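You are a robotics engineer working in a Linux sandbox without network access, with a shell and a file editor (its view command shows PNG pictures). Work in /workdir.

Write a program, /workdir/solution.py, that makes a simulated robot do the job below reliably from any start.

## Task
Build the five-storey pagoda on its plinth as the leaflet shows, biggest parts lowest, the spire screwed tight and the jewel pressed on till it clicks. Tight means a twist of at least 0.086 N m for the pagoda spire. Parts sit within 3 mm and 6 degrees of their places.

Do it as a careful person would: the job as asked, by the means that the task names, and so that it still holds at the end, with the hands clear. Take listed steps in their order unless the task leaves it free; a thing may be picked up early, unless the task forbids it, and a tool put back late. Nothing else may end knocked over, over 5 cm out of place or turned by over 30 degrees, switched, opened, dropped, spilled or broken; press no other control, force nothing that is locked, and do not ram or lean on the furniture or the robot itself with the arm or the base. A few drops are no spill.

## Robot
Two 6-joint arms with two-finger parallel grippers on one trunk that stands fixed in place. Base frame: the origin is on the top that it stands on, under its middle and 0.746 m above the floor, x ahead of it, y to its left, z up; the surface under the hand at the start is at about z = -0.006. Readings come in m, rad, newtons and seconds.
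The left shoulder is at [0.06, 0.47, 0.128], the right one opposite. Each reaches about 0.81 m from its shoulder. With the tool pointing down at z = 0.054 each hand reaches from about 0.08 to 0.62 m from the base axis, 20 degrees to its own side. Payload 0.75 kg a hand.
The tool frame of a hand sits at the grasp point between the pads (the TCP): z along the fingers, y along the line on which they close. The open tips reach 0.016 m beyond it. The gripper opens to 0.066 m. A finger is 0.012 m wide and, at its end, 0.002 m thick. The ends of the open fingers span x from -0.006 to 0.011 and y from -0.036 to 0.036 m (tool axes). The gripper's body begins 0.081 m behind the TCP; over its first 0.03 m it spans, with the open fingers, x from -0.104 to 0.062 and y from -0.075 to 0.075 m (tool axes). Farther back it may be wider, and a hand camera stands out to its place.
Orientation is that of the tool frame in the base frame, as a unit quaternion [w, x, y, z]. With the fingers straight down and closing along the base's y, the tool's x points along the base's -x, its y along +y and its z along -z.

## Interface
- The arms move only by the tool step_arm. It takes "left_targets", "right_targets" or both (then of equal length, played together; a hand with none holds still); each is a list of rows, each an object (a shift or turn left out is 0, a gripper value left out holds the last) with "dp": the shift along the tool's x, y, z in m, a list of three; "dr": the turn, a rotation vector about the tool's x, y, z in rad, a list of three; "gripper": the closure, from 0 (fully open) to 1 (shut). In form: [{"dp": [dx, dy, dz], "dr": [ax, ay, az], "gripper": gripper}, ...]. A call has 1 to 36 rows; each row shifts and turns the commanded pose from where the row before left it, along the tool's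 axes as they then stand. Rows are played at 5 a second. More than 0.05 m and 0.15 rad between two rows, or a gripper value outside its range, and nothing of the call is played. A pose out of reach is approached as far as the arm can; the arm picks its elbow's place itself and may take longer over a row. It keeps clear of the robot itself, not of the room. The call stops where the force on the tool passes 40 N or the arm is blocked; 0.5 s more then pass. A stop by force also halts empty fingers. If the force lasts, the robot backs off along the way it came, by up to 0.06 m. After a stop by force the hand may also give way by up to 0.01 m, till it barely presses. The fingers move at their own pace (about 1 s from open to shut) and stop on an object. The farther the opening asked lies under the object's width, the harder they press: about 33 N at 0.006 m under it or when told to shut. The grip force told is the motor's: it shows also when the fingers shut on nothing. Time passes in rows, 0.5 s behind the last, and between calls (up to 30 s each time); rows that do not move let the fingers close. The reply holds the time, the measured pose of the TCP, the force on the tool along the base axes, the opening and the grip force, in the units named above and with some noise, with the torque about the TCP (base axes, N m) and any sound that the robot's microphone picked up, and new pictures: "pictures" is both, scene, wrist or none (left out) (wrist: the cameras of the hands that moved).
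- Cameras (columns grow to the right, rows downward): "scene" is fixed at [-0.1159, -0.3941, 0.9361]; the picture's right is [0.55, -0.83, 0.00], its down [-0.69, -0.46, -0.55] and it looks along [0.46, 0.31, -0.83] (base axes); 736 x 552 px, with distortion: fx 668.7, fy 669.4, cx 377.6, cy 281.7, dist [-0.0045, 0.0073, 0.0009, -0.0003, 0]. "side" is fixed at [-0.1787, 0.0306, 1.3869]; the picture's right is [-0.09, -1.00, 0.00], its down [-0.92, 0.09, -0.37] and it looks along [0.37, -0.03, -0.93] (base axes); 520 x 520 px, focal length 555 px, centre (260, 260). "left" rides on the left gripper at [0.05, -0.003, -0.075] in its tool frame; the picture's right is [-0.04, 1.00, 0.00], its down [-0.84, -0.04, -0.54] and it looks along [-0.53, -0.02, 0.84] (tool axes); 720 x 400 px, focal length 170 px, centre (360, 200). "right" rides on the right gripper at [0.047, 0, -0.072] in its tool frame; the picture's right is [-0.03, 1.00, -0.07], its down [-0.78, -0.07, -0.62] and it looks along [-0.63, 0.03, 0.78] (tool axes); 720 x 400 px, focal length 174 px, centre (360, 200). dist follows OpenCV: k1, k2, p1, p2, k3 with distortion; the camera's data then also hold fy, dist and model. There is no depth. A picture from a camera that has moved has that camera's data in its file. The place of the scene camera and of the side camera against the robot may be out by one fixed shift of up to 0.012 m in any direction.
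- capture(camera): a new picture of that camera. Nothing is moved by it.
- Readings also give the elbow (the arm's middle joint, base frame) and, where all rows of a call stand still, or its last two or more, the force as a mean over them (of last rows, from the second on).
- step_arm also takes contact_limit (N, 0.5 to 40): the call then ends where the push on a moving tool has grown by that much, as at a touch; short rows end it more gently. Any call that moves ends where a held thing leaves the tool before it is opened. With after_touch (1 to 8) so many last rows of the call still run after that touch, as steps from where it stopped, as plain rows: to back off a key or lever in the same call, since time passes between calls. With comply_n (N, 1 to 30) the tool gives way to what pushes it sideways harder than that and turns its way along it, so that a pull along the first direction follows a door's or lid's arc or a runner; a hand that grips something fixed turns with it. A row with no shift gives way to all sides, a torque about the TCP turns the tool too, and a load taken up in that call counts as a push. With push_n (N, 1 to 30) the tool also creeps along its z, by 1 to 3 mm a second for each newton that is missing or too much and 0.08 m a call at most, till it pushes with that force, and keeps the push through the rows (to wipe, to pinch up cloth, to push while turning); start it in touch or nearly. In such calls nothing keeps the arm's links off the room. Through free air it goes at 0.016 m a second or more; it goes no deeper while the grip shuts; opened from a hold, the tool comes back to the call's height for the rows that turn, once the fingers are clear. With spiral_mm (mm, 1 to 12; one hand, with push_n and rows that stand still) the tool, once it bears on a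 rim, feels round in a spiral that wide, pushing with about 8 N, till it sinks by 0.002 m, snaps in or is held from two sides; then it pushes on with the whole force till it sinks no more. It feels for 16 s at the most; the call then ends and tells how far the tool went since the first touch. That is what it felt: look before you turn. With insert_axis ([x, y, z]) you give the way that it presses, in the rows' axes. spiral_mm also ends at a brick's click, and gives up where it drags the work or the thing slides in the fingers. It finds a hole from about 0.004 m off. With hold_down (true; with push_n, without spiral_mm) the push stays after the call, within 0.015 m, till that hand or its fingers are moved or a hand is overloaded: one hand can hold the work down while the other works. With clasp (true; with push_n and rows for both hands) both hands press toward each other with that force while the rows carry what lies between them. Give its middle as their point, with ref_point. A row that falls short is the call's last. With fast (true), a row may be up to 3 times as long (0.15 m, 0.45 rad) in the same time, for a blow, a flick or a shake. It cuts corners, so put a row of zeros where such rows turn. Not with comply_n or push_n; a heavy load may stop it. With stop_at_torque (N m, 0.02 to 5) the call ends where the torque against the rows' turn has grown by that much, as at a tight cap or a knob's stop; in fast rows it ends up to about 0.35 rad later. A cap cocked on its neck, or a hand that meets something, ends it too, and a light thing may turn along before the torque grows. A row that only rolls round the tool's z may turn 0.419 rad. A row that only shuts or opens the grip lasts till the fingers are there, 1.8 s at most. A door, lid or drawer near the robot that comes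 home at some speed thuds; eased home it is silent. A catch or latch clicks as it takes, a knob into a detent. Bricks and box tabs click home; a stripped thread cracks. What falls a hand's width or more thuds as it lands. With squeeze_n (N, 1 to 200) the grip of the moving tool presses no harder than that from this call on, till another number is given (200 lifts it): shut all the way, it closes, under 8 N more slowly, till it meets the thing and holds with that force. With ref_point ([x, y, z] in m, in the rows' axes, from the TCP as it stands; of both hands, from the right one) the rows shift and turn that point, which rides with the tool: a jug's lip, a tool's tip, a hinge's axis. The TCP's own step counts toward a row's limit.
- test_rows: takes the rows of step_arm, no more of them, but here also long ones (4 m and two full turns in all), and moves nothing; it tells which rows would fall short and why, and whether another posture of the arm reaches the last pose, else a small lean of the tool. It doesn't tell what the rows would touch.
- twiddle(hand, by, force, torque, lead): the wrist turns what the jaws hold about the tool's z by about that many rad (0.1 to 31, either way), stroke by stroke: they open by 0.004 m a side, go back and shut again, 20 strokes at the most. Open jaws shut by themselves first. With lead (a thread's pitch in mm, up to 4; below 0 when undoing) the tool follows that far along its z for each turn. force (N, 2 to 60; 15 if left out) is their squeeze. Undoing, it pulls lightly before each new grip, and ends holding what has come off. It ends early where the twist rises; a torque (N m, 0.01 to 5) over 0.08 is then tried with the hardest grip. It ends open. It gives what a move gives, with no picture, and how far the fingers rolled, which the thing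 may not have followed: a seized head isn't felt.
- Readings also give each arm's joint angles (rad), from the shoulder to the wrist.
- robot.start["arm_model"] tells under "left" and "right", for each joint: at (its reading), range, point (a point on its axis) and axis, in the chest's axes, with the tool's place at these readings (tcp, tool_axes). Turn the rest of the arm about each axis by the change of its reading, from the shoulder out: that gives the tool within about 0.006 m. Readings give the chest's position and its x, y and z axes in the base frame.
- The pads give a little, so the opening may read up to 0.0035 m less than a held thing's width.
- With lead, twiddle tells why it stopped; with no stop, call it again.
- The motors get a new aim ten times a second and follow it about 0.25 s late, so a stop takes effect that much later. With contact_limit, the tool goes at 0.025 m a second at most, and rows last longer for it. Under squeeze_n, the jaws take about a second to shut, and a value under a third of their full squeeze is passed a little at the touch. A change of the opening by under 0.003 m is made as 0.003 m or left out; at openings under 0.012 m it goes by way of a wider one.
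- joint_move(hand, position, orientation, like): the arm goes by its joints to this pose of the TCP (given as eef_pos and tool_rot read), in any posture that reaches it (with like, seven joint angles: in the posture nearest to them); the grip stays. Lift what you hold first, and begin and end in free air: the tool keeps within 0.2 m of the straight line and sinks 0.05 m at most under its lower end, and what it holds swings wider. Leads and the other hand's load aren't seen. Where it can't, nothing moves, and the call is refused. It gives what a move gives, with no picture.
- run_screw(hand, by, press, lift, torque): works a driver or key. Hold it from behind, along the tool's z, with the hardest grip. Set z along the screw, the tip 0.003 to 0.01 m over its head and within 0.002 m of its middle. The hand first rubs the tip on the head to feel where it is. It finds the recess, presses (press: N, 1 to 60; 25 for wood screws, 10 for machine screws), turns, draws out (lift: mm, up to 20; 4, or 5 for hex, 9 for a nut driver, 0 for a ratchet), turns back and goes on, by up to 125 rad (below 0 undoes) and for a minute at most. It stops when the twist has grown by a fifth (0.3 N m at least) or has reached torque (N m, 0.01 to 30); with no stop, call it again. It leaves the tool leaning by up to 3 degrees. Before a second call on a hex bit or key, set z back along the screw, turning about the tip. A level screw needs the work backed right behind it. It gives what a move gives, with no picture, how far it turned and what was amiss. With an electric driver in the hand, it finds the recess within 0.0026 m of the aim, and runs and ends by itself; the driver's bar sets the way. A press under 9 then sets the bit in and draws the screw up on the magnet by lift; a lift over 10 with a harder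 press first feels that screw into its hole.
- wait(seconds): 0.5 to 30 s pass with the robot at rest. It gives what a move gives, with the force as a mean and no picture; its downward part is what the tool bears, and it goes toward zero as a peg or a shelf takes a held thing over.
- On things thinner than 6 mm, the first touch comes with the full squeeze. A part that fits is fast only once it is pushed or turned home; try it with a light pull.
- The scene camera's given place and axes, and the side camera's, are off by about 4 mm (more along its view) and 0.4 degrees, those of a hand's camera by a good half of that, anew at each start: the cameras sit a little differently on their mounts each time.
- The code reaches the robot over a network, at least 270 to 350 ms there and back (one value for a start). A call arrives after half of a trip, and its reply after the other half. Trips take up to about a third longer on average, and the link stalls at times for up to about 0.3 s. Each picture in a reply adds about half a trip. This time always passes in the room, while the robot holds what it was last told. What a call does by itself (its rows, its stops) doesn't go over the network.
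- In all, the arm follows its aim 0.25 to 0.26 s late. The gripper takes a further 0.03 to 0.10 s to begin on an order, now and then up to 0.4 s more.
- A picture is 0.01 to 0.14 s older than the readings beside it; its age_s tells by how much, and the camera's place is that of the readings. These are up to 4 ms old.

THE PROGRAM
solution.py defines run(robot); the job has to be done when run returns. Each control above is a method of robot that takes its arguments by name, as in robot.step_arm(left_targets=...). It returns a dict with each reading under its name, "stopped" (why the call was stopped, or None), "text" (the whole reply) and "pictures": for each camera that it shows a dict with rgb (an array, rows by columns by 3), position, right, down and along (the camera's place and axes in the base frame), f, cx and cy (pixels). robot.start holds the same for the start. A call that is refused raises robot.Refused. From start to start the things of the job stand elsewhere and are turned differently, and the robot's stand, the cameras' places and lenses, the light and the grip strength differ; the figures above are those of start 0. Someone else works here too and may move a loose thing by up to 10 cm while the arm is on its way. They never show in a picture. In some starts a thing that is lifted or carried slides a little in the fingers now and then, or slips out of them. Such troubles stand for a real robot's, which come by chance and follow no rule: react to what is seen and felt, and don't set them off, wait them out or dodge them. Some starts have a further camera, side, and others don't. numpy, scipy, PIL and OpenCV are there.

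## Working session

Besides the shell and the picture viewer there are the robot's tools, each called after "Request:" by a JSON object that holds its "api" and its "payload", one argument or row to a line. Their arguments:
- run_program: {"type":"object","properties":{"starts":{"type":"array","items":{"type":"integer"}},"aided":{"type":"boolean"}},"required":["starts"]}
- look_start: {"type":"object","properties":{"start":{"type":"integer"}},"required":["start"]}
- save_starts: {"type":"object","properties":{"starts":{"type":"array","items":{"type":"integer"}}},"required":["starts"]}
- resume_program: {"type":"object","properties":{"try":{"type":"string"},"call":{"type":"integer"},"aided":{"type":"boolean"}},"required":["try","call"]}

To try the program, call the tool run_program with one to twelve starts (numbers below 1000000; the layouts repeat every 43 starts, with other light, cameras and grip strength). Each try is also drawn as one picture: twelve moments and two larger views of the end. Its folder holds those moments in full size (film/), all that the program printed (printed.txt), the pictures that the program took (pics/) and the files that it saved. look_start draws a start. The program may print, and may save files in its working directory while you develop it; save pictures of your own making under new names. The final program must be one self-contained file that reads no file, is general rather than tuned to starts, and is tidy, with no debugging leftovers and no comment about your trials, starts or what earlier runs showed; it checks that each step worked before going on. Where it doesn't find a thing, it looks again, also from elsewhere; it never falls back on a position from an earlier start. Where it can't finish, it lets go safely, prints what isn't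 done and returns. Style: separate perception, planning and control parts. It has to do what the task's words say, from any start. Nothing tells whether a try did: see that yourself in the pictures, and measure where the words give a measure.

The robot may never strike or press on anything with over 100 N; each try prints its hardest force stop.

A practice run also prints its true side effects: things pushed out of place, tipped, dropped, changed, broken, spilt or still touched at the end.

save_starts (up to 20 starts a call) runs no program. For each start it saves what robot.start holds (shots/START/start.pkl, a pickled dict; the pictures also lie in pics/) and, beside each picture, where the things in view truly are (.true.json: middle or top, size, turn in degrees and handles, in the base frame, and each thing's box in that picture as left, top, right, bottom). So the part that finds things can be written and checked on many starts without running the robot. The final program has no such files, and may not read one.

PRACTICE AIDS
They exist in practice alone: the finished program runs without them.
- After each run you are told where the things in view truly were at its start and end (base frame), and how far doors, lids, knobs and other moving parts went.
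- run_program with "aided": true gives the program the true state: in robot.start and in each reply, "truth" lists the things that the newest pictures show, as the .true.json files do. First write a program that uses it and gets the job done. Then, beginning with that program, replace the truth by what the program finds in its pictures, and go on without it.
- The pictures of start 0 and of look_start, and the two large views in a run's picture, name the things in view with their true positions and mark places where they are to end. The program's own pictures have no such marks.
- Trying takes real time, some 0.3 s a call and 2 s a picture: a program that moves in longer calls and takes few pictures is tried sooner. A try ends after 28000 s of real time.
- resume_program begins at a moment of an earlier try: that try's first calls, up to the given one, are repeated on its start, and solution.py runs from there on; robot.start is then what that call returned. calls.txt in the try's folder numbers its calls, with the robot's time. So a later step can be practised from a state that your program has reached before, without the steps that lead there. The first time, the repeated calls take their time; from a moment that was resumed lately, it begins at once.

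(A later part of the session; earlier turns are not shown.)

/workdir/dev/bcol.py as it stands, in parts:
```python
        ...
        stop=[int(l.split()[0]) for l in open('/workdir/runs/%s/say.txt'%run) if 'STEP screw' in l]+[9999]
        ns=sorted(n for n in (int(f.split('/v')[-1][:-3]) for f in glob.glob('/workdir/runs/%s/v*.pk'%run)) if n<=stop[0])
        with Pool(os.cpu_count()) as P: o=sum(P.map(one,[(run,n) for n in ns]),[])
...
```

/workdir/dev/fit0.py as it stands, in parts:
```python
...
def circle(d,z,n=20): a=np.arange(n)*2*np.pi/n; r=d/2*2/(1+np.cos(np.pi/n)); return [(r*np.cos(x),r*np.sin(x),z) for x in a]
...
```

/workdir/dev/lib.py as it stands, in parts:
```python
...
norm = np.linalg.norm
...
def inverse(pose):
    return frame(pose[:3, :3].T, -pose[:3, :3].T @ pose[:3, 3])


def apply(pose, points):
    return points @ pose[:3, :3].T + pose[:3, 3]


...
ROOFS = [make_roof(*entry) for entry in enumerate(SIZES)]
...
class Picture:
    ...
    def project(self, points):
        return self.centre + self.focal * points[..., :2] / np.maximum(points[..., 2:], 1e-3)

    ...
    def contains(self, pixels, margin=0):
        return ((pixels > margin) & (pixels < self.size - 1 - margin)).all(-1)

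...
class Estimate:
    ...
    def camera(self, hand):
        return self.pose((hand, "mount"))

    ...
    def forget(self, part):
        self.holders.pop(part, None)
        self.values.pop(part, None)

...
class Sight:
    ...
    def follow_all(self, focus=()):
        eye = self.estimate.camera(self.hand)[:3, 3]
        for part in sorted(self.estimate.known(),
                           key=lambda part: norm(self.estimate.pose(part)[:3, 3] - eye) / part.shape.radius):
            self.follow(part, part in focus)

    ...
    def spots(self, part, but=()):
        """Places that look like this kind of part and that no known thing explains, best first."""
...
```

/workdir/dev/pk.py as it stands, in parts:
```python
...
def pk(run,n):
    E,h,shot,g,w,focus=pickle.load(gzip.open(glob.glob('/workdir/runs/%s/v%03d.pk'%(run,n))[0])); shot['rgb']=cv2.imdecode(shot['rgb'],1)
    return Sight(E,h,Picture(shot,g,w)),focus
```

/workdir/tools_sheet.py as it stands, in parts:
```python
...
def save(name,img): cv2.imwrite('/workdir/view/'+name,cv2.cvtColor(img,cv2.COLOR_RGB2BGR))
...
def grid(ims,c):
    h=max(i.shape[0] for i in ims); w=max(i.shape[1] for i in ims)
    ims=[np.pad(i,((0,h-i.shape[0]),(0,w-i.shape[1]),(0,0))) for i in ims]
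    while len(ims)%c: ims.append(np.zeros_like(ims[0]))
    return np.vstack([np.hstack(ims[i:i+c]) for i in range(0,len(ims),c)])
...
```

```bash
cd /workdir && sed -n 330,520p src/60_job.py
```

```text
        self.snug = self.square = self.inspected = False

    def expect(self, part, attempt):
        if attempt:
            self.scout.check_tower(attempt)
        if part not in self.estimate.tower:
            raise Setback(f"the {part.name} is no longer on the tower")

    def straddle(self, attempt):
        """Brings open fingers round the spire from the side."""
        self.expect(SPIRE, attempt)
        estimate, strokes = self.estimate, Planner(self.estimate, SPIRE, attempt).strokes()
        if strokes is None:
            raise Setback("no hand can turn the spire where it stands")
        arm = self.body.arms[strokes.hand]
        arm.open_to(0.048)
        self.body.bring(strokes.hand, self.beside(strokes))
        if SPIRE not in self.body.look(strokes.hand, [SPIRE]).seen:
            raise Setback("the spire is not where it was")
        arm.glide(screwing_pose(estimate, strokes.middle, strokes.tilt), 0.012)
        return strokes

    def beside(self, strokes):
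        return (shift(turn(Z * strokes.middle) @ [-0.045, 0, 0.01])
                @ screwing_pose(self.estimate, strokes.middle, strokes.tilt))

    def swing(self, strokes, to, **options):
        """Swings the tool round the spire's axis to the heading `to`."""
        arm, estimate = self.body.arms[strokes.hand], self.estimate
        now = strokes.middle + wrap(heading(arm.tool[:, 1]) - np.pi / 2 - strokes.middle)
        path = [estimate.joints_for(strokes.hand, screwing_pose(estimate, yaw, strokes.tilt))
                for yaw in np.linspace(now, to, int(abs(to - now) / (5 * DEG)) + 2)[1:]]
        return arm.follow([joints for joints in path if joints is not None], 0.04, **options)

    def stroke(self, strokes, headings, stopping, slipping):
        """Grips the spire at the first heading, turns it through the others and lets go. Tells whether it resisted."""
        arm = self.body.arms[strokes.hand]
        self.swing(strokes, headings[0])
        arm.settle(shift(MM * Z) @ screwing_pose(self.estimate, headings[0], strokes.tilt), leeway(1.5, 2, 2, 5),
                   PAD_MIDDLE, tries=2)
        arm.open_to(0)
        if abs(arm.gap - SPIRE.hold_width) > 4 * MM:
            raise Setback("the fingers missed the spire")
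        reply = [self.swing(strokes, to, free=False, stop_at_torque=stopping) for to in headings[1:]][-1]
        rolled_out = arm.gap < SPIRE.hold_width - 4 * MM
        arm.open_to(0.045)
        return bool(reply["stopped"]) or reply[f"{strokes.hand}_wrist_torque"][2] > slipping or rolled_out

    def withdraw(self, strokes):
        self.swing(strokes, strokes.middle)
        self.body.arms[strokes.hand].glide(self.beside(strokes), 0.015)

    def watch(self, hand, winding=None):
        """Looks at the tower after a stroke, expecting its top roof to be wound by some angle."""
        if winding is None:
            self.estimate.shake_tower()
        else:
            self.estimate.wind_tower(winding)
        self.estimate.loosen(SPIRE, spread([0, 0, 0.7], 0))
        if not set(self.estimate.tower) & set(self.body.look(hand).seen):
            raise Setback("the tower is not where it was")

    def run_down(self, strokes):
        """Turns the spire in long strokes till it resists."""
        for count in range(int(7 * 360 * DEG / (strokes.first - strokes.last))):
            resisted = self.stroke(strokes, (strokes.first, strokes.last), *self.SNUG)
            if resisted or count % 4 == 0:
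                self.watch(strokes.hand, -7 * DEG if self.estimate.winding(ROOFS[-1]) > -3 * DEG else None)
            if resisted:
                self.snug = self.estimate.daylight(SPIRE) < 0.6 * MM
                return
        self.withdraw(strokes)
        raise Setback("the spire keeps turning")

    def tighten(self, attempt):
        """Once the spire is snug only short strokes follow, so that it can't roll far in slipping fingers. It is
        tight when it has resisted twice, or has outlasted more strokes than the thread that was left could take."""
        strokes, resisted = self.straddle(attempt), 0
        for _ in range(8):
            if not self.snug:
                self.run_down(strokes)
            for count in range(18):
                resisted += self.stroke(strokes, strokes.middle + np.array([17, -17]) * DEG, *self.TIGHT)
                self.snug |= resisted > 0
                self.watch(strokes.hand)
                if resisted == 2 or (count and not self.snug):
                    break
            if self.snug:
                self.estimate.fastened.add(SPIRE)
                self.snug = self.square = False
                break
        self.withdraw(strokes)

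    def twist_left(self):
        return max(abs(self.estimate.winding(roof)) for roof in ROOFS)

    def square_up(self, attempt):
        """Screwing winds the storeys round within their play. The upper joints give first, so the spire is turned
        back too far, to reach the lower ones, and is then rocked to the middle."""
        strokes = self.straddle(attempt)
        windings = np.r_[self.estimate.winding(ROOFS[-1]), np.array([6.5, -3, 0]) * DEG]
        self.stroke(strokes, strokes.middle + windings, *self.SNUG)
        self.withdraw(strokes)
        self.watch(strokes.hand, 0.0)
        self.square = self.twist_left() < (3.6 + 0.1 * attempt ** 2) * DEG

    def inspect(self, attempt):
        self.estimate.shake_tower()
        self.scout.check_tower(attempt)
        self.square = self.twist_left() < min(4.8 + 0.4 * attempt, 6) * DEG
        self.inspected = self.square and JEWEL in self.estimate.tower

    def press_jewel(self, attempt):
        """Presses on the jewel's tip with the backs of the shut fingers, harder and harder till it clicks."""
        self.expect(JEWEL, attempt)
        body, estimate = self.body, self.estimate
        cost, hand, yaw = Planner(estimate, JEWEL, attempt).press()
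        if cost == np.inf:
            raise Setback("no hand can press on the jewel where it stands")
        arm = body.arms[hand]

        def goal(height=0.0):
            return shift(height * Z) @ pressing_pose(estimate, yaw)

        arm.open_to(0.04)
        body.bring(hand, goal(0.02) @ shift(-0.03 * Z))
        if not {SPIRE, JEWEL} & set(body.look(hand, [SPIRE]).seen):
            raise Setback("the spire is not where it was")
        arm.open_to(0)
        arm.glide(goal(0.012), 0.008)
        arm.settle(goal(0.006), leeway(0.8, 2, 1.5, 1.5), PRESS_POINT, 4)
        arm.lower(goal(), PRESS_POINT, -0.006, 0.002)
        for _ in range(16):
            if JEWEL in estimate.fastened or arm.lift > self.HARDEST_PRESS or arm.miss(goal(), PRESS_POINT)[2] > 0.006:
                break
            arm.press(goal(), PRESS_POINT, 3)
        arm.glide(goal(0.015), 0.004, free=False)
        arm.glide(arm.tool @ STAND_OFF, 0.015)


class Job:
    """Works through the leaflet's steps, trying each again after a setback."""

    TRIES = 9

    def __init__(self, robot):
        self.body = Body(robot)
        self.scout = Scout(self.body)
        self.stacker, self.finisher = Stacker(self.body, self.scout), Finisher(self.body, self.scout)

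    def open_steps(self):
        estimate, finisher = self.body.estimate, self.finisher
        adding = [(part in estimate.tower, f"put the {part.name} on", functools.partial(self.stacker.add, part))
                  for part in PARTS[1:]]
        steps = [(self.scout.surveyed, "find the parts", self.scout.survey), *adding[:-1],
                 (SPIRE in estimate.fastened, "screw the spire tight", finisher.tighten),
                 (finisher.square, "square the storeys up", finisher.square_up), adding[-1],
                 (JEWEL in estimate.fastened, "press the jewel till it clicks", finisher.press_jewel),
                 (finisher.inspected, "inspect the pagoda", finisher.inspect)]
        return [(name, action) for done, name, action in steps if not done]

    def attempt(self, name, action, *arguments):
        try:
            action(*arguments)
        except Setback as setback:
            print(f"Trying to {name}: {setback}.")
            return False
        return True

    def work(self):
        tries = Counter()
        while self.open_steps() and tries[self.open_steps()[0][0]] < self.TRIES:
            name, action = self.open_steps()[0]
            if self.body.estimate.holders or not self.attempt(name, action, tries[name]):
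                self.attempt("free the hands", self.stacker.free_hands)
            tries[name] += 1
        if self.body.working:
            self.attempt("clear the hands", self.body.park, self.body.working)
        left = [name for name, _ in self.open_steps()]
        print("Not done: " + "; ".join(left) + "." if left else "The pagoda is built.")


def run(robot):
    Job(robot).work()
```

```bash
cd /workdir && cat src/30_estimate.py
```

```text
# ======================================================================================================
# Perception: one filter over the kit's scale, the arms' reading errors and the parts' poses
# ======================================================================================================

GROUND_CELL = 0.002
GROUND = np.moveaxis(np.mgrid[-0.1:0.66:GROUND_CELL, -0.62:0.62:GROUND_CELL], 0, -1)


class Filter:
    """An extended Kalman filter over named vectors and poses. A pose's error is a twist in its own axes."""

    def __init__(self, sizes):
        ends = np.cumsum(list(sizes.values()))
        self.slots = {key: slice(end - size, end) for (key, size), end in zip(sizes.items(), ends)}
        self.values, self.cov = {}, np.zeros((ends[-1], ends[-1]))

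    def select(self, key):
        return np.eye(len(self.cov))[self.slots[key]]

    def put(self, key, value, own, slopes=None):
        """Sets a quantity. Its error follows the others' by `slopes` and has the covariance `own` on top."""
        slot = self.slots[key]
        slopes = 0 * self.select(key) if slopes is None else slopes
        shared = slopes @ self.cov
        self.cov[slot], self.cov[:, slot] = shared, shared.T
        self.cov[slot, slot] = shared @ slopes.T + own
        self.values[key] = value

    def doubt(self, slopes):
        return slopes @ self.cov @ slopes.T

    def update(self, slopes, information, pull):
        gain = self.cov @ slopes.T @ np.linalg.inv(np.eye(len(pull)) + information @ self.doubt(slopes))
        step = gain @ pull
        self.cov = self.cov - gain @ information @ slopes @ self.cov
        carry = np.eye(len(step))
        for key, value in self.values.items():
            slot = self.slots[key]
            if value.ndim == 2:
                self.values[key] = value @ twist(step[slot])
                carry[slot, slot] = adjoint(inverse(twist(step[slot])))
            else:
                self.values[key] = value + step[slot]
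        self.cov = carry @ (self.cov + self.cov.T) @ carry.T / 2

    def measure(self, slope, miss, noise):
        """Takes in one number that is found to be off by `miss`, give or take `noise`."""
        self.update(slope[None], np.eye(1) / noise ** 2, np.ravel(miss) / noise ** 2)


class Estimate:
    """Where the hands, their cameras and the parts truly are."""

    ERRORS = {"offset": [0.02, 0.01, 0.015, 0.04, 0.03, 0.04], "base": [0.005] * 3 + [0.004, 0.004, 1e-4]}

    def __init__(self, start):
        sizes = {"scale": 1, **{part: 6 for part in PARTS}}
        for hand in HANDS:
            sizes.update({(hand, name): len(sd) for name, sd in self.ERRORS.items()})
            sizes.update({(hand, "mount"): 6, (hand, "play"): 6})
        self.filter = Filter(sizes)
        self.values = self.filter.values
        self.links = {hand: Linkage(start, hand) for hand in HANDS}
        self.joints, self.gaps, self.holders, self.tower, self.fastened = {}, {}, {}, [], set()
        self.fixtures = {hand: (ARM_FOOT, shift(link.foot * [1, 1, 0])) for hand, link in self.links.items()}
        self.fixtures["mast"] = MAST, np.eye(4)
        self.felt = np.zeros(GROUND.shape[:2], bool)
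        self.conviction = {}  # by how much a part has fitted better than it would end for end
        self.filter.put("scale", np.array([1.02]), np.array([[0.03 ** 2]]))
        self.read(start)
        for hand in HANDS:
            for name, sd in self.ERRORS.items():
                self.filter.put((hand, name), np.zeros(len(sd)), np.diag(sd) ** 2)
            shot = start["pictures"][hand]
            camera = frame_of_axes([shot["right"], shot["down"], shot["along"]], shot["position"])
            mount = inverse(self.links[hand].forward(self.joints[hand])) @ camera
            self.filter.put((hand, "mount"), mount, spread([1.5, 1.5, 3], 0.25))

    def read(self, reply):
        for hand in HANDS:
            joints = self.links[hand].read(reply)
            kept = np.exp(-2 * norm(joints - self.joints[hand])) if hand in self.joints else 0
            key = hand, "play"  # what the error model misses; it fades as the posture changes
            self.filter.put(key, kept * self.values.get(key, np.zeros(6)), (1 - kept ** 2) * spread(0.35, 0.12),
                            kept * self.filter.select(key))
            self.joints[hand], self.gaps[hand] = joints, reply[f"{hand}_finger_gap"]

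    def hear(self, sound):
        """Only the jewel clicks, and only while a hand is at the spire's tip."""
        if ("snap" in sound or "click" in sound) and SPIRE in self.tower:
            tip = apply(self.pose(SPIRE), Z * SPIRE.height)
            if min(norm(self.tool(hand)[:3, 3] - tip) for hand in HANDS) < 0.08:
                self.fastened.add(JEWEL)

    @property
    def scale(self):
        return self.values["scale"][0]

    @property
    def sized(self):
        return np.diag([self.scale] * 3 + [1])

    @property
    def table(self):
        return self.values[PLINTH][2, 3] if PLINTH in self.values else 0.0

    def boards(self):
        """The boards as shapes: each patch of felt with the rim round it. The arms' mats are as blue."""
        mats = np.any([(np.abs(GROUND - link.foot[:2] + [0.1, 0]) < [0.21, 0.12]).all(-1)
                       for link in self.links.values()], 0)
        (patches, count), shapes = label(binary_erosion(self.felt, iterations=2)), []
        for patch in (patches == 1 + index for index in range(count)):
            if patch.sum() > 30 and mats[patch].mean() < 0.5:
                outline = cv2.convexHull(np.float32(GROUND[patch]))
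                rim = np.array(square((19.5, -20), (19.5, 0))) @ turn(-Z * cv2.minAreaRect(outline)[2] * DEG)
                top = np.insert(outline, 2, self.table + BOARD_HEIGHT, axis=2) / MM
                shapes.append(Shape([((top + rim).reshape(-1, 3), FELT)]))
        return shapes

    def plates(self):
        """The plates that the arms stand on, as shapes."""
        return [Shape([(FOOT_PLATE + (link.foot + self.values[hand, "base"][:3]) * [1, 1, 0] / MM, ROBOT)])
                for hand, link in self.links.items()]

    def held_by(self, hand):
        return next((part for part, holder in self.holders.items() if holder == hand), None)

    def known(self):
        return [part for part in PARTS if part in self.values]

    def loose(self):
        return [part for part in self.known() if part not in self.tower and part not in self.holders]

    def tool_and_slopes(self, hand, joints=None):
        joints, select = self.joints[hand] if joints is None else joints, self.filter.select
        pose, by_joint = self.links[hand].jacobian(joints + self.values[hand, "offset"])
        slopes = by_joint @ select((hand, "offset"))
        slopes += adjoint(inverse(pose)) @ select((hand, "base"))
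        return (twist(self.values[hand, "base"]) @ pose @ twist(self.values[hand, "play"]),
                slopes + select((hand, "play")))

    def pose_and_slopes(self, key):
        """The pose in the base frame of a part or a camera mount, and how its error follows the state's."""
        own, slopes = self.values[key], self.filter.select(key)
        hand = self.holders.get(key) if key in PARTS else key[0]
        if hand is None:
            return own, slopes
        tool, tool_slopes = self.tool_and_slopes(hand)
        return tool @ own, slopes + adjoint(inverse(own)) @ tool_slopes

    def tool(self, hand, joints=None):
        return self.tool_and_slopes(hand, joints)[0]

    def pose(self, key):
        return self.pose_and_slopes(key)[0]

    def middle(self, part):
        return apply(self.pose(part), part.shape.middle * self.scale)

    def camera(self, hand):
        return self.pose((hand, "mount"))

    def joints_for(self, hand, tool):
        """The readings at which the hand truly stands at `tool`, or None."""
        goal = inverse(twist(self.values[hand, "base"])) @ tool @ inverse(twist(self.values[hand, "play"]))
        true = self.links[hand].solve(goal)
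        return None if true is None else true - self.values[hand, "offset"]

    def sighting(self, hand, part):
        """The pose in which a hand's camera should see a part, and how its error follows the state's."""
        camera, camera_slopes = self.pose_and_slopes((hand, "mount"))
        pose, slopes = self.pose_and_slopes(part)
        seen = inverse(camera) @ pose
        slopes = slopes - adjoint(inverse(seen)) @ camera_slopes
        slopes[:3] += inverse(seen)[:3, 3:] / self.scale @ self.filter.select("scale")
        return seen, slopes

    def weigh(self, fit, expected, slopes, noise):
        """A fit's evidence on a twist from the expected pose, softened by the noise of the shape models,
        and its surprise (chi squared)."""
        gap = inverse(expected) @ fit.pose
        back = adjoint(frame(gap[:3, :3]))
        information = back @ fit.information @ back.T
        soften = np.linalg.inv(np.eye(6) + information @ noise)
        information, pull = soften @ information, soften @ (back @ fit.pull + information @ untwist(gap))
        doubt = self.filter.doubt(slopes) + 1e-3 * noise
        tight, loose = (np.linalg.inv(information + np.linalg.inv(cov)) for cov in (doubt, doubt + spread(5, 10)))
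        return information, pull, pull @ (loose - tight) @ pull

    def locate(self, part, pose):
        """Notes a newly found part. The plinth stands level on the table and begins the tower."""
        self.holders.pop(part, None)
        self.conviction[part] = 0.0
        if part is PLINTH:
            level = frame(turn(Z * heading(pose[:, 0])), [*pose[:2, 3], self.table])
            self.filter.put(part, level, spread([50, 50, 10], [0.1, 0.1, 30]))
            self.tower = [part]
        else:
            self.filter.put(part, pose, spread(10, 15))

    def rest_jewel(self):
        """Draws the jewel, whose distance pictures tell poorly, onto the table or the board that it lies on."""
        pose, slopes = self.pose_and_slopes(JEWEL)
        rise = pose[2, :3] @ (adjoint(shift(-JEWEL.shape.middle)) @ slopes)[:3] - self.filter.select(PLINTH)[2]
        on_board = distance_to(self.boards(), [[*self.middle(JEWEL)[:2], self.table]]) < 0.003
        gap = self.table + BOARD_HEIGHT * on_board - apply(pose @ self.sized, JEWEL.shape.points)[:, 2].min()
        if -gap < max(5 * MM, 3 * np.sqrt(self.filter.doubt(rise))):
            self.filter.measure(rise, gap, 0.4 * MM)

    def rest_spire(self):
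        """Where the spire lies on even ground, its taper tells its slope better than a picture does."""
        pose, slopes = self.pose_and_slopes(SPIRE)
        dip = unit(cross(Z, pose[:3, 2])) @ pose[:3, :3] @ slopes[3:]
        under = apply(pose @ self.sized, np.linspace(0, Z * SPIRE.seat, 6)) * [1, 1, 0] + Z * self.table
        off_board, miss = distance_to(self.boards(), under), np.pi / 2 + SPIRE_TAPER - angle(pose[:3, 2], Z)
        if abs(miss) < 15 * DEG and (off_board.min() > 0.003 or off_board.max() < -0.003):
            self.filter.measure(dip, miss, 0.6 * DEG)

    def loosen(self, key, own):
        self.filter.put(key, self.values[key], own, self.filter.select(key))

    def unsettle(self, part, hand):
        """Allows for a hand's camera showing a part far off: it has moved, or the arm errs in this posture."""
        if part in self.tower:
            self.shake_tower(slide=50)
            self.loosen((hand, "play"), spread(2, 0.3))
        else:
            self.loosen(part, spread(5, 2) if part.round and part in self.holders else spread(10, 15))

    def forget(self, part):
        self.holders.pop(part, None)
        self.values.pop(part, None)

    def attach(self, part, hand, in_hand):
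        """Notes that a hand holds a part. Of the small jewel the distance from the camera is least sure."""
        view = unit(apply(in_hand, part.shape.middle) - self.values[hand, "mount"][:3, 3])
        own, back = spread([0.7, 0.3, 0.7], [1, 1.5, 0.7]), adjoint(inverse(in_hand))
        own[:3, :3] += np.outer(view, view) * (1.8 * MM) ** 2 * (part is JEWEL)
        self.filter.put(part, in_hand, back @ own @ back.T)
        self.holders[part] = hand
        self.fastened.discard(part)

    def let_slide(self, hand):
        """Allows for a held part having crept along the pads."""
        part = self.held_by(hand)
        if part:
            back = adjoint(inverse(self.values[part]) @ shift(0.01 * Z))
            self.loosen(part, back @ spread([0.3, 0.02, 0.3], [0.05, 0.5, 0.05]) @ back.T)

    def release(self, part, own):
        pose, slopes = self.pose_and_slopes(part)
        self.holders.pop(part)
        self.filter.put(part, pose, own, slopes)

    def expect_on_tower(self, part, own):
        """Supposes that a part rests on the tower's top, give or take the covariance `own`."""
        pose, slopes = self.pose_and_slopes(self.tower[-1])
        resting = self.seat() @ shift(Z * part.proud)
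        self.filter.put(part, resting, own, adjoint(inverse(resting) @ pose) @ slopes)

    def count_in(self, part):
        """Adds a part to the tower if it has been seen where it belongs."""
        off = inverse(self.seat()) @ self.pose(part)
        if norm(apply(off, part.shape.middle)[:2]) < 2.5 * MM and abs(off[2, 3] - part.proud) < 3 * MM:
            self.expect_on_tower(part, spread([0.3, 0.3, 1 if part.round else 0.3], 0.5))
            self.tower.append(part)
        return part in self.tower

    def daylight(self, part):
        """How far a part of the tower stands over its seat."""
        under = self.tower[self.tower.index(part) - 1]
        return self.pose(part)[2, 3] - self.pose(under)[2, 3] - under.seat * self.scale

    def shake_tower(self, slide=1.0, wind=0.5):
        """Allows for the tower having slid as a whole under a touch, and for the play in each of its joints."""
        for level, base in enumerate(self.tower):
            push = sum(self.filter.select(part).T @ adjoint(inverse(self.values[part]) @ self.values[base])
                       for part in self.tower[level:])
            own = (spread([0.15, 0.15, 0.02], [0.03, 0.03, wind]) if level
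                   else spread([slide, slide, 0.02], [0.01, 0.01, slide]))
            self.filter.cov += push @ own @ push.T

    def winding(self, part):
        """How far a square part of the tower is turned against the plinth."""
        return wrap(heading(self.pose(part)[:, 0]) - heading(self.pose(PLINTH)[:, 0]), np.pi / 2)

    def wind_tower(self, top):
        """Expects the tower to be wound evenly within its play, with the top roof at the angle `top`."""
        squares = [part for part in self.tower if not part.round]
        for part, share in zip(squares, np.linspace(0, 1, len(squares))):
            self.values[part] = self.values[part] @ spin(Z * (top * share - self.winding(part)))
        self.shake_tower(wind=0.8)

    def seat(self, yaw=0.0):
        """Where the next part belongs: on the tower's top, square with the plinth but for `yaw`."""
        top = self.tower[-1]
        return frame(turn(Z * (heading(self.pose(PLINTH)[:, 0]) + (0 if top.round else self.winding(top)) + yaw)),
                     apply(self.pose(top), Z * top.seat * self.scale))
```

```bash
cd /workdir && cat src/50_control.py
```

```text
# ======================================================================================================
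# Control
# ======================================================================================================

class Setback(Exception):
    """A step did not work out."""


def leeway(side_mm, up_mm, tilt_deg, yaw_deg):
    return np.array([side_mm * MM, side_mm * MM, up_mm * MM, tilt_deg * DEG, tilt_deg * DEG, yaw_deg * DEG])


def timing(length, pace):
    """How far along a way each row gets, speeding up to `pace` metres a row and slowing down again."""
    for count in itertools.count(2):
        steps = np.minimum(pace, 0.003 + 0.007 * np.minimum(np.arange(count), np.arange(count)[::-1]))
        if steps.sum() >= length:
            return np.cumsum(steps) * length / steps.sum()


class Arm:
    """Drives one arm. Rows move a commanded pose, which each joint follows only across a band of slack."""

    HALF_SLACK = np.array([3.2, 10, 4.5, 1.5, 2, 2]) * 1e-3
    FRICTION = np.array([0.07, 0.4, 0.38, 0.04, 0.06, 0.04])  # N m, as it shows in the force readings
    STIFFNESS = np.array([85, 300, 230, 85, 200, 20])  # N m a radian
    ROW_LIMITS = 0.049, 0.149
    SHIFT_SCATTER, TURN_SCATTER = 0.3 * MM, 3e-3  # of where a call lands; the second only if its rows turn

    def __init__(self, robot, estimate, hand):
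        self.robot, self.estimate, self.hand = robot, estimate, hand
        self.link = estimate.links[hand]
        self.command = self.link.forward(self.joints)
        self.slack = self.HALF_SLACK.copy()
        self.slack_cov = np.array([np.diag([0.01, 0.25 * half]) ** 2 for half in self.slack])  # middle, half width
        self.random = np.random.default_rng(0)
        self.lift = 0.0

    @property
    def joints(self):
        return self.estimate.joints[self.hand]

    @property
    def tool(self):
        return self.estimate.tool(self.hand)

    @property
    def gap(self):
        return self.estimate.gaps[self.hand]

    @property
    def bearing(self):
        """How hard something pushes the tool up, beyond what the joints' friction can account for."""
        pose, slopes = self.link.jacobian(self.joints)
        return self.lift - np.abs(np.linalg.solve(slopes, np.r_[pose[2, :3], 0, 0, 0])) @ self.FRICTION

    def ask(self, control, rows, **options):
        try:
            return control(**{f"{self.hand}_targets": rows}, **options)
        except self.robot.Refused as refusal:
            raise Setback(f"a call was refused ({refusal})") from refusal

    def call(self, rows, **options):
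        reply = self.ask(self.robot.step_arm, rows, **options)
        self.estimate.read(reply)
        self.lift = reply[f"{self.hand}_ft_force"][2]
        self.estimate.hear(reply.get("heard") or "")
        reply["cut short"] = bool(reply["stopped"]) or "out of reach" in reply["text"]
        if reply["cut short"]:
            self.anchor()
        load = self.estimate.held_by(self.hand)
        if load and self.gap < 0.8 * load.hold_width - 2 * MM:
            self.estimate.release(load, spread(20, 30))
            raise Setback(f"the {load.name} slipped out of the fingers")
        return reply

    def anchor(self):
        """After a call that was cut short, the command stands about where the arm does."""
        self.command = self.link.forward(self.joints)
        self.slack_cov[:, 0, 0] = 0.01 ** 2

    def lead(self):
        """How far the command is ahead of each joint, and the joints' answer to a twist of the tool."""
        pose, slopes = self.link.jacobian(self.joints)
        answer = np.linalg.inv(slopes)
        return answer @ untwist(inverse(pose) @ self.command), answer

    def play(self, poses, free=True, **options):
        """Commands a list of poses, one for each row. A move through free air teaches the slack."""
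        before, rows = self.joints, []
        for pose in poses:
            count = int(max(norm(untwist(inverse(self.command) @ pose).reshape(2, 3), axis=1) / self.ROW_LIMITS)) + 1
            for left in range(count, 0, -1):
                step = (untwist(inverse(self.command) @ pose) / left).round(4)
                self.command = self.command @ twist(step)
                rows.append({"dp": step[:3].tolist(), "dr": step[3:].tolist()})
        for first in range(0, len(rows), 36):
            reply = self.call(rows[first:first + 36], **options)
            if reply["cut short"]:
                return reply
        if free and self.bearing < 2.5:
            self.learn(self.joints - before, free, any(any(row["dr"]) for row in rows))
        return reply

    def learn(self, moved, ways, turned):
        """A joint that was dragged has come to rest at the trailing edge of its band."""
        lead, answer = self.lead()
        if ways is True:
            ways = np.where(np.abs(moved) > 0.0012, np.sign(moved), np.sign(lead) * (np.abs(lead) > self.slack))
        scatter = (answer ** 2 @ np.repeat([self.SHIFT_SCATTER, self.TURN_SCATTER * turned], 3) ** 2) + 0.0005 ** 2
        self.slack_cov += np.diag([0.004, 0.001]) ** 2 * min(1, moved @ moved + 0.01)
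        middles = np.zeros(6)
        for i in np.flatnonzero(ways):
            slope = np.array([-1, ways[i]])
            gain = self.slack_cov[i] @ slope / (slope @ self.slack_cov[i] @ slope + scatter[i])
            middles[i], growth = gain * (lead[i] - ways[i] * self.slack[i])
            self.slack[i] = np.clip(self.slack[i] + growth, 0.3 * self.HALF_SLACK[i], 2 * self.HALF_SLACK[i])
            self.slack_cov[i] -= np.outer(gain, slope @ self.slack_cov[i])
        self.command = self.command @ twist(np.linalg.solve(answer, middles))

    def follow(self, path, pace, free=True, **options):
        """Goes through a list of joint angles at about `pace` metres a row, easing in and out."""
        before = self.joints
        path = np.array([before, *path])
        marks = np.r_[0, np.cumsum(norm(np.diff(path, axis=0) * JOINT_LEVERS, axis=1) + 1e-9)]
        targets = np.array([np.interp(timing(marks[-1], pace), marks, column) for column in path.T]).T
        changes = np.diff(np.vstack([before, targets]), axis=0)
        ways = np.sign(changes) * (np.ptp(path, axis=0) > 0.0015)
        return self.play([self.link.forward(aim) for aim in targets + ways * self.slack],
                         free and tuple(ways[-1]), **options)

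    def glide(self, goal, pace, **options):
        """Takes the tool along a straight line, as far as the arm reaches."""
        start, path = self.tool, [self.joints]
        count = int(norm(untwist(inverse(start) @ goal) * TWIST_LEVERS) / 0.01) + 1
        for share in np.arange(1, count + 1) / count:
            joints = self.estimate.joints_for(self.hand, between(start, goal, share))
            if joints is None or not self.link.allows(joints, 0.02) or np.abs(joints - path[-1]).max() > 1:
                break
            path.append(joints)
        return self.follow(path, pace, **options)

    def miss(self, goal, carried):
        """How far a frame that rides on the tool is from where the goal would put it, along the base axes."""
        now = self.tool @ carried
        return adjoint(frame(now[:3, :3])) @ untwist(inverse(now) @ goal @ carried)

    def nudge(self, goal, carried, allowed, free=True):
        """One small shift without a turn: the one that the slack model expects to land nearest to the goal."""
        lead, answer = self.lead()
        miss = self.miss(goal, carried) / allowed
        slopes = (adjoint(frame((self.tool @ carried)[:3, :3]) @ inverse(carried)) @ np.linalg.inv(answer)
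                  / allowed[:, None])
        chance = self.random.normal(size=(12, 15))
        chance = np.vstack([chance, -chance])
        bands = np.einsum("jab,njb->nja", np.linalg.cholesky(self.slack_cov), chance[:, 3:].reshape(-1, 6, 2))
        slack, best = np.abs(self.slack + bands[..., 1]), np.zeros((1, 3))
        lead = np.clip(lead + bands[..., 0], -slack, slack) + chance[:, :3] * self.SHIFT_SCATTER @ answer[:, :3].T
        for width in 0.008, 0.003, 0.001, 0.0004:
            steps = (best + width * self.random.normal(size=(1000 // len(best), *best.shape))).reshape(-1, 3)
            leads = lead + (steps @ answer[:, :3].T)[:, None]
            left = miss - (leads - np.clip(leads, -slack, slack)) @ slopes.T
            best = steps[np.argsort((left ** 2).mean((1, 2)) + 200 * (steps ** 2).sum(1))[:10]]
        return self.play([self.command @ shift(best[0] * share) for share in (0.6, 1)], free)

    def settle(self, goal, allowed, carried=np.eye(4), tries=5):
        """Corrects until a frame that rides on the tool is within `allowed` (a twist in base axes), or is borne."""
        for _ in range(tries):
            miss = self.miss(goal, carried) / allowed
            if max(norm(miss[:3]), norm(miss[3:])) < 1 or self.bearing > 2.5:
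                return
            if norm(miss[3:]) < 1:
                self.nudge(goal, carried, allowed)
            else:
                self.glide(goal, 0.005)

    def lower(self, goal, carried, lowest, step):
        """Goes straight down over a goal, step by step, till something bears the tool or it is at the height
        `lowest`. Gives the height over the goal that is left."""
        height, stalls = -self.miss(goal, carried)[2], 0
        while height > lowest:
            aim = shift(Z * max(lowest - 0.0015, height - step)) @ goal
            reply = self.nudge(aim, carried, leeway(0.5, 0.8, 1.2, 1.2), free=False)
            before, height = height, -self.miss(goal, carried)[2]
            stalled = before - height < 0.7 * MM
            stalls += stalled
            if reply["cut short"] or self.bearing > (1.8 if stalled else 6):
                break
            if stalls == 10:
                self.anchor()  # near its own body the robot cuts small steps short without a word
                break
        return height

    def press(self, goal, carried, more):
        """Presses down harder by `more` newtons, and stays over the goal while the joints give."""
        slopes = adjoint(frame((self.tool @ carried)[:3, :3]) @ inverse(carried)) @ self.link.jacobian(self.joints)[1]
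        change = (0.8 * np.linalg.solve(slopes, self.miss(goal, carried) * [1, 1, 0, 1, 1, 1])
                  - more * slopes[2] / self.STIFFNESS)
        aim = self.link.solve(self.command)
        return self.play([self.link.forward(aim + change * share) for share in (0.5, 1)], free=False)

    def permits(self, goal):
        """Asks the robot whether it would let the tool go to a pose, with the fingers as they are."""
        target = self.estimate.joints_for(self.hand, goal)
        if target is None:
            return False
        poses = [self.command, *map(self.link.forward, np.linspace(self.joints, target, 4)[1:])]
        steps = [untwist(inverse(before) @ after).tolist() for before, after in zip(poses, poses[1:])]
        reply = self.ask(self.robot.test_rows, [{"dp": step[:3], "dr": step[3:]} for step in steps])
        return "fall short" not in reply["text"]

    def open_to(self, gap):
        return self.call([{"gripper": float(np.clip(1 - gap / FULL_GAP, 0, 1))}])


class Body:
    """Both arms with their cameras. One arm works at a time while the other waits out of its way."""

    def __init__(self, robot):
        self.estimate = Estimate(robot.start)
        self.arms = {hand: Arm(robot, self.estimate, hand) for hand in HANDS}
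        self.pictures = {hand: Picture(robot.start["pictures"][hand]) for hand in HANDS}
        self.gains, self.table_warmths, self.working = {}, dict.fromkeys(HANDS, 0.5), None
        for hand, picture in self.pictures.items():
            colours = Sight(self.estimate, hand, picture).colours_of(FINGER)
            self.gains[hand] = FINGER_COLOUR / colours[colours.sum(1) <= np.percentile(colours.sum(1), 60)].mean(0)

    def look(self, hand, focus=()):
        """Takes a picture and follows the known parts in it. Those in `focus` may have moved."""
        shot = self.arms[hand].call([{}], pictures="wrist")["pictures"][hand]
        self.estimate.let_slide(hand)
        sight = Sight(self.estimate, hand, Picture(shot, self.gains[hand], self.table_warmths[hand]))
        sight.follow_all(focus)
        return sight

    def permits(self, hand, tool, gap, spare):
        """Whether the robot lets a hand come to a pose near the arm's own foot, with some way to spare."""
        arm = self.arms[hand]
        inward = (arm.link.foot - tool[:3, 3]) * [1, 1, 0]
        if norm(inward) > 0.27:
            return True
        if abs(arm.gap - gap) > 0.004:
            arm.open_to(gap)
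        return arm.permits(shift(spare * (unit(inward) - 0.75 * Z)) @ tool)

    def travel(self, hand, joints):
        if joints is None:
            raise Setback(f"the {hand} arm can't reach there")
        if self.working == other_hand(hand):
            self.park(self.working)
        self.working = hand
        path = Surroundings(self.estimate, hand).route(joints)
        if path is None:
            raise Setback(f"the {hand} arm has no clear way")
        if self.arms[hand].follow(path, 0.022 if self.estimate.held_by(hand) else 0.032)["stopped"]:
            raise Setback(f"the {hand} arm was stopped on its way")

    def bring(self, hand, tool):
        self.travel(hand, self.estimate.joints_for(hand, tool))

    def park(self, hand):
        link = self.estimate.links[hand]
        self.travel(hand, link.solve(frame(pointing(0), link.shoulder + [0.24, 0, 0.14])))
        self.working = None

    def view(self, hand, target, distance, aside=0.0, tilt=10 * DEG, focus=()):
        """Looks at a target from some distance, turned by `aside` from the way out from the shoulder."""
        around = Surroundings(self.estimate, hand, HANDS)
        self.travel(hand, around.viewpoint(np.array(target), distance, around.outward(target) + aside, tilt,
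                                           lowest=min(0.11, 0.45 * distance)))
        if self.arms[hand].gap < 0.05 and not self.estimate.held_by(hand):
            self.arms[hand].open_to(FULL_GAP)
        return self.look(hand, focus)
```

```bash
cd /workdir && cat dev/pk.py dev/qv.py dev/ed.py dev/wrapper.py; cat dev/harness.py; sed -n '/^16[0-9] /,/^19[0-9] /p' runs/059_start438/say.txt | cut -c1-200 | head -40
```

```text
from du import *
import gzip
def pk(run,n):
    E,h,shot,g,w,focus=pickle.load(gzip.open(glob.glob('/workdir/runs/%s/v%03d.pk'%(run,n))[0])); shot['rgb']=cv2.imdecode(shot['rgb'],1)
    return Sight(E,h,Picture(shot,g,w)),focus
from pk import *
def qshot(S,p,size=330):
    E=S.estimate; M=inverse(E.camera(S.hand))@E.pose(p)@E.sized; pic=S.picture
    u=pic.project(apply(M,p.shape.points)); c=(u.min(0)+u.max(0))/2; w=min(400,np.ptp(u,axis=0).max()*1.3+10); z=size/w
    im=cv2.warpAffine(np.clip(pic.rgb,0,255).astype(np.uint8),np.c_[np.eye(2)*z,size/2-c*z],(size,size),flags=cv2.INTER_CUBIC)
    o=pic.outline(p.shape,M,S.things([p]),6/z)
    if len(o.points):
        px=pic.project(apply(M,o.points)); off,sure=pic.find_edges(px,o,2)
        for v,a,b in zip(((px-c)*z+size/2).round().astype(int),off,sure): cv2.circle(im,tuple(map(int,v)),1,(0,0,255) if b<=.15 else (255,0,255) if abs(a)>1 else (0,255,0),-1)
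    cv2.putText(im,short(p)+' %.2f/%d'%S.seen.get(p,(0,0)),(2,12),0,.45,(255,255,0)); return im
if __name__=='__main__':
    ims=[]
    for a in sys.argv[1:]:
        if 'start' in a: run=a; continue
        n,names=a.split(':'); S,f=pk(run,int(n)); S.follow_all(f)
        for p in PARTS:
            if short(p) in names.split(',') and p in S.estimate.values: ims.append(qshot(S,p)); cv2.putText(ims[-1],run[9:]+':'+n,(2,324),0,.45,(255,255,0))
    save('s.png',grid(ims,4))
import glob
def ed(key,*pairs):
    f=glob.glob('/workdir/src/%s*.py'%key)[0]; s=open(f).read()
    for a,b in zip(pairs[::2],pairs[1::2]):
        assert s.count(a)==1,(key,s.count(a),a); s=s.replace(a,b)
    open(f,'w').write(s)
def span(key,a,b,new):
    "replace from a up to (not including) b"
    f=glob.glob('/workdir/src/%s*.py'%key)[0]; s=open(f).read(); assert s.count(a)==1,(key,s.count(a),a); i=s.index(a); j=s.index(b,i+1) if b else len(s)
    open(f,'w').write(s[:i]+new+s[j:])
import sys; sys.path.insert(0,'/workdir/dev')
from harness import *
def run(robot): go(robot)
from rig import *
import gzip,traceback,resource
PX=[None]
def say(*a):
    px=PX[0]; print(' ',*a,file=px.f,flush=True); print(px.n,*a,file=open('say.txt','a'))
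def err(E,p):
    T=PX[0].T
    if tname(p) not in T or p not in E.values: return ''
    t=T[tname(p)]; return '%s%s %.0f/%d'%(short(p),((E.middle(p)-t['centre'])*1000).round(1),angle(E.pose(p)[:3,2],Z)/DEG,t['tilt'])
def wrapm(cls,name,after=None,before=None):
    f=getattr(cls,name)
    def g(s,*a,**k):
        if before: before(s,*a,**k)
        r=f(s,*a,**k)
        if after: after(s,r,*a,**k)
        return r
    g.__name__=name; setattr(cls,name,g)
def seen(S): return ' '.join('%s:%d/%d'%(short(p),q*10,c) for p,(q,c) in S.seen.items())
def pre_follow(S,focus=()):
    pic=S.picture; px=PX[0]
    with gzip.open('v%03d.pk'%px.n,'wb',1) as f:
        shot=dict(px.last['pictures'][S.hand]); g=pic.rgb.reshape(-1,3).sum(0,dtype=float)/shot['rgb'].reshape(-1,3).sum(0); shot['rgb']=cv2.imencode('.png',shot['rgb'])[1]
        pickle.dump((S.estimate,S.hand,shot,g,pic.table_warmth,focus),f)
def post_follow(S,r,focus=()): say('look',S.hand[0],seen(S),'|',*[err(S.estimate,p)+('' if p in S.seen else ' UNSEEN') for p in focus])
wrapm(Sight,'follow_all',post_follow,pre_follow)
wrapm(Sight,'search',lambda S,r,parts,doubted=(): say('search',*[err(S.estimate,p) or short(p) for p in parts if p in S.seen],'| not',*[short(p) for p in parts if p not in S.seen]))
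wrapm(Arm,'settle',lambda A,r,goal,al,carried=np.eye(4),tries=5: say('settle',(A.miss(goal,carried)*1000).round(1),'b %.1f'%A.bearing))
wrapm(Arm,'lower',lambda A,r,goal,carried,*a: say('lower',(A.miss(goal,carried)*1000).round(1),'b %.1f'%A.bearing))
wrapm(Arm,'press',lambda A,r,goal,carried,*a: say('press',(A.miss(goal,carried)*1000).round(1),A.lift,'snap'*(JEWEL in A.estimate.fastened)))
wrapm(Planner,'pick',lambda P,k: say('pick',k.hand and (round(k.cost,1),k.hand,round(np.arctan2(-k.grip[2,0],-k.grip[2,2])/DEG),round(k.gap*1000),k.interim is not None and k.interim[:3,3])))
wrapm(Arm,'permits',lambda A,r,g: say('permits',r))
wrapm(Finisher,'inspect',lambda s,r,*a: say('inspect',*tw(s.estimate)))
wrapm(Planner,'strokes',lambda P,k: say('strokes',k and (k.hand,np.array(k[1:])/DEG)))
wrapm(Stacker,'take',lambda s,r,part,pick,**k: say('held',(untwist(s.estimate.values[part]@pick.grip)*1000).round(1),'gap',round((s.estimate.gaps[pick.hand]-part.hold_width*s.estimate.scale)*1000,1)))
def tw(E):
    T=PX[0].T; return np.round([E.winding(p)/DEG for p in ROOFS]),[round(wrap(T[tname(p)]['yaw']-T['pagoda plinth']['yaw'],90)) for p in PARTS[1:11] if T],T and (T['pagoda plinth']['yaw'],T['pagoda spire']['yaw'],T['pagoda spire']['foot_top_z']),'h %.1f'%((E.pose(SPIRE)[2,3]-E.pose(ROOFS[4])[2,3]-ROOFS[4].seat*E.scale)*1000)
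wrapm(Finisher,'stroke',lambda s,r,k,h,*t: say('stroke',np.diff(h)/DEG,t,r))
wrapm(Finisher,'watch',lambda s,r,*a: say('watch',*tw(s.estimate)))
def post_survey(s,r,*a):
    E=s.estimate; say('scale %.3f'%E.scale,s.body.gains,s.body.table_warmths,*[err(E,p)+';' for p in PARTS]); L=E.fixtures['leaflet'][1]; say('leaflet',apply(L,X*.096),heading(L[:,0])/DEG-90,PX[0].T.get('pagoda leaflet'))
wrapm(Scout,'survey',post_survey)
def pre_attempt(s,name,action,*a):
    say('STEP',name,*a,'t',PX[0].__dict__.get('last',{}).get('time_s')); pickle.dump((PX[0],(s,)),gzip.open('c%03d.ck'%PX[0].n,'wb',1))
    if STOP[0] and STOP[0] in name: raise KeyboardInterrupt
wrapm(Job,'attempt',None,pre_attempt)
STOP=[None]
def lprint(*a): say('PRINT',*a); print(PX[0].n,*[str(x)[-70:] for x in a])
lib.print=lprint
def go(robot,ck=None,stop=None):
    STOP[0]=stop; t0=time.time()
    if ck:
        px,(job,)=pickle.load(gzip.open('/workdir/runs/'+ck+'.ck')); n,T=px.n,px.T; px.__init__(robot); px.n=n; px.T={**T,**px.T}; PX[0]=px
    else: PX[0]=px=Proxy(robot); job=Job(px)
    try: job.work()
    except KeyboardInterrupt: pass
    except Exception: say(traceback.format_exc()); print(traceback.format_exc()[-300:])
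    print(px.n,'calls %.0f min cpu %.0f s %d MB'%((time.time()-t0)/60,time.process_time(),resource.getrusage(0).ru_maxrss/1000))
160 lower [ -0.1  -0.3  -0.7 -10.1   4.9   2.3] b 4.9
163 look r ro0:9/0 pl:10/1 st1:9/0 ro2:9/0 ro4:9/0 st3:9/1 | st1[-1.3 -2.3  1.1] 0/0
163 STEP put the big roof on 0 t 411.2
163 pick (np.float64(0.5), 'left', 0, 63, False)
167 look l ro1:9/1 ro2:9/0 | ro1[-1.9 -2.7  1. ] 0/0
167 search ro1[-1.9 -2.7  1. ] 0/0 ro2[-0.6 -2.3  0.8] 0/0 | not st2 st3 st4 ro3 ro4
168 settle [-1.4  0.5 -0.6  3.5  0.5  1.2] b -0.4
169 look l ro1:8/1 ro2:8/0 | ro1[-1.8 -2.5  0.8] 0/0
169 search ro1[-1.8 -2.5  0.8] 0/0 ro2[-0.6 -2.4  0.8] 0/0 | not st2 st3 st4 ro3 ro4
171 settle [-0.1  0.6 -0.4  3.3  2.8  1. ] b 1.4
174 look l ro1:9/0 ro2:9/0 | ro1[-2.  -3.  -0.3] 0/0
174 held [ 0.3  0.   0.8 -0.9 -0.8  0.2] gap -0.8
175 PRINT Trying to put the big roof on: the big roof slipped out of the fingers.
175 STEP free the hands t 447.9
177 STEP put the big roof on 1 t 452.7
180 look l ro0:8/2 pl:10/0 st1:9/0 ro2:8/0 ro3:8/1 ro4:10/0 st2:9/1 st3:9/0 st4:8/0 | st1[-0.1 -2.2 -0.2] 0/0
182 look l ro0:8/2 pl:10/6 ro2:9/0 st1:10/0 ro4:9/0 st2:8/0 st3:8/0 | st1[-0.1 -2.2 -0.2] 0/0
184 look l ro0:8/0 pl:9/1 ro2:8/0 ro4:8/0 st3:9/1 |  UNSEEN
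184 search | not ro1
186 look l ro0:8/1 st1:10/2 ro2:10/0 ro4:10/0 st2:9/1 st3:9/0 sp:9/0 st4:8/0 |
186 search st2[-0.2 -2.4  0.5] 0/0 st3[ 0.4 -2.2  0.7] 0/0 st4[ 0.8 -1.9  1.2] 1/0 ro2[-0.5 -2.4  0.7] 0/0 ro4[ 0.5 -1.8  0.7] 0/0 | not ro1 ro3
188 look l st1:9/1 ro4:10/0 ro2:9/0 st3:9/0 |  UNSEEN
188 search | not ro1
190 look l ro0:7/1 st1:8/0 ro4:9/0 st3:8/0 st2:8/0 |  UNSEEN
```

```bash
cd /workdir/dev && cat du.py | head -40; cat > lean.py <<'E'
from pk import *
run='059_start438'
ims=[]
for f in sorted(glob.glob('/workdir/runs/%s/v*.pk'%run)):
    n=int(f[-6:-3])
    if not 178<n<260: continue
    S,fo=pk(run,n); E=S.estimate
    c=apply(inverse(E.camera(S.hand)),np.array([0.303,0.0215,0.041]))
    u=S.picture.project(c)
    if c[2]>0 and S.picture.contains(u,10) and norm(c)<0.4:
        w=170*0.2/c[2]; z=300/w
        im=cv2.warpAffine(np.clip(S.picture.rgb,0,255).astype(np.uint8),np.c_[np.eye(2)*z,150-u*z],(300,300),flags=cv2.INTER_CUBIC)
        S.follow_all(fo); E.forget(ROOFS[1])
        sp=S.spots(ROOFS[1])
        for s in sp:
            v=(S.picture.project(apply(inverse(E.camera(S.hand)),s))-u)*z+150
            cv2.circle(im,tuple(map(int,v)),3,(0,255,0),-1)
        cv2.putText(im,'%d %s %.2f'%(n,S.hand,norm(c)),(2,12),0,.45,(255,255,0)); ims.append(im)
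save('s.png',grid(ims[:16],4))
E
python3 lean.py
```

```text
import sys,os; os.environ['OMP_NUM_THREADS']=os.environ['OPENBLAS_NUM_THREADS']='1'; sys.path[:0]=['/workdir','/workdir/dev']
from lib import *; import lib
from tools_sheet import load,truth,save,grid,zoom,rd,crop
import pickle,time,glob
np.set_printoptions(precision=2,suppress=True,linewidth=200)
def tname(p): return {'plinth':'pagoda plinth','spire':'pagoda spire','jewel':'spire jewel'}.get(p.name) or p.name.replace(' ',' pagoda ')
BY={p.name:p for p in PARTS}
def draw(pic,things,z=2,only=None,cols=None):
    im=zoom(np.clip(pic.rgb,0,255).astype(np.uint8),z)
    for i,(s,M) in enumerate(things):
        if only is not None and i not in only: continue
        o=pic.outline(s,M,things[:i]+things[i+1:],3/z)
        u=np.round((pic.project(apply(M,o.points))+0.5)*z-0.5).astype(int)
        im[u[:,1],u[:,0]]=cols[i] if cols else (0,255,0)
    return im
def campose(p): return frame_of_axes([p['right'],p['down'],p['along']],p['position'])
def tpose(t,part,s):
    R=turn(Z*t['yaw']*DEG); return frame(R,np.array(t['centre'])-[0,0,part.height*s/2])
def short(p): return p.kind[:2]+(str((STOREYS+ROOFS).index(p)%5) if p.kind in('storey','roof') else '')
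def shot(S,p,size=220,pose=None):
    E=S.estimate; M=(inverse(E.camera(S.hand))@E.pose(p) if pose is None else pose)@E.sized; pic=S.picture
    u=pic.project(apply(M,p.shape.points)); c=(u.min(0)+u.max(0))/2; w=min(400,np.ptp(u,axis=0).max()*1.3+10); z=size/w
    im=cv2.warpAffine(np.clip(pic.rgb,0,255).astype(np.uint8),np.c_[np.eye(2)*z,size/2-c*z],(size,size),flags=cv2.INTER_CUBIC)
    o=pic.outline(p.shape,M,S.things([p]),4/z); v=np.clip(((pic.project(apply(M,o.points))-c)*z+size/2).round().astype(int),0,size-1); im[v[:,1],v[:,0]]=(0,255,0)
    cv2.putText(im,short(p)+' %.2f/%d'%S.seen.get(p,(0,0)),(2,12),0,.45,(255,255,0)); return im
import copyreg
def _part(n): return BY[n]
copyreg.pickle(Part,lambda p:(_part,(p.name,)))
def _compat(cls,**defaults):
    def ss(s,d): s.__dict__.update({k:f() for k,f in defaults.items()}); s.__dict__.update(d)
    cls.__setstate__=ss
_compat(Estimate,conviction=Counter); _compat(Stacker,snags=list); _compat(Scout,kit=lambda:np.array([.3,-.2,0]))
```

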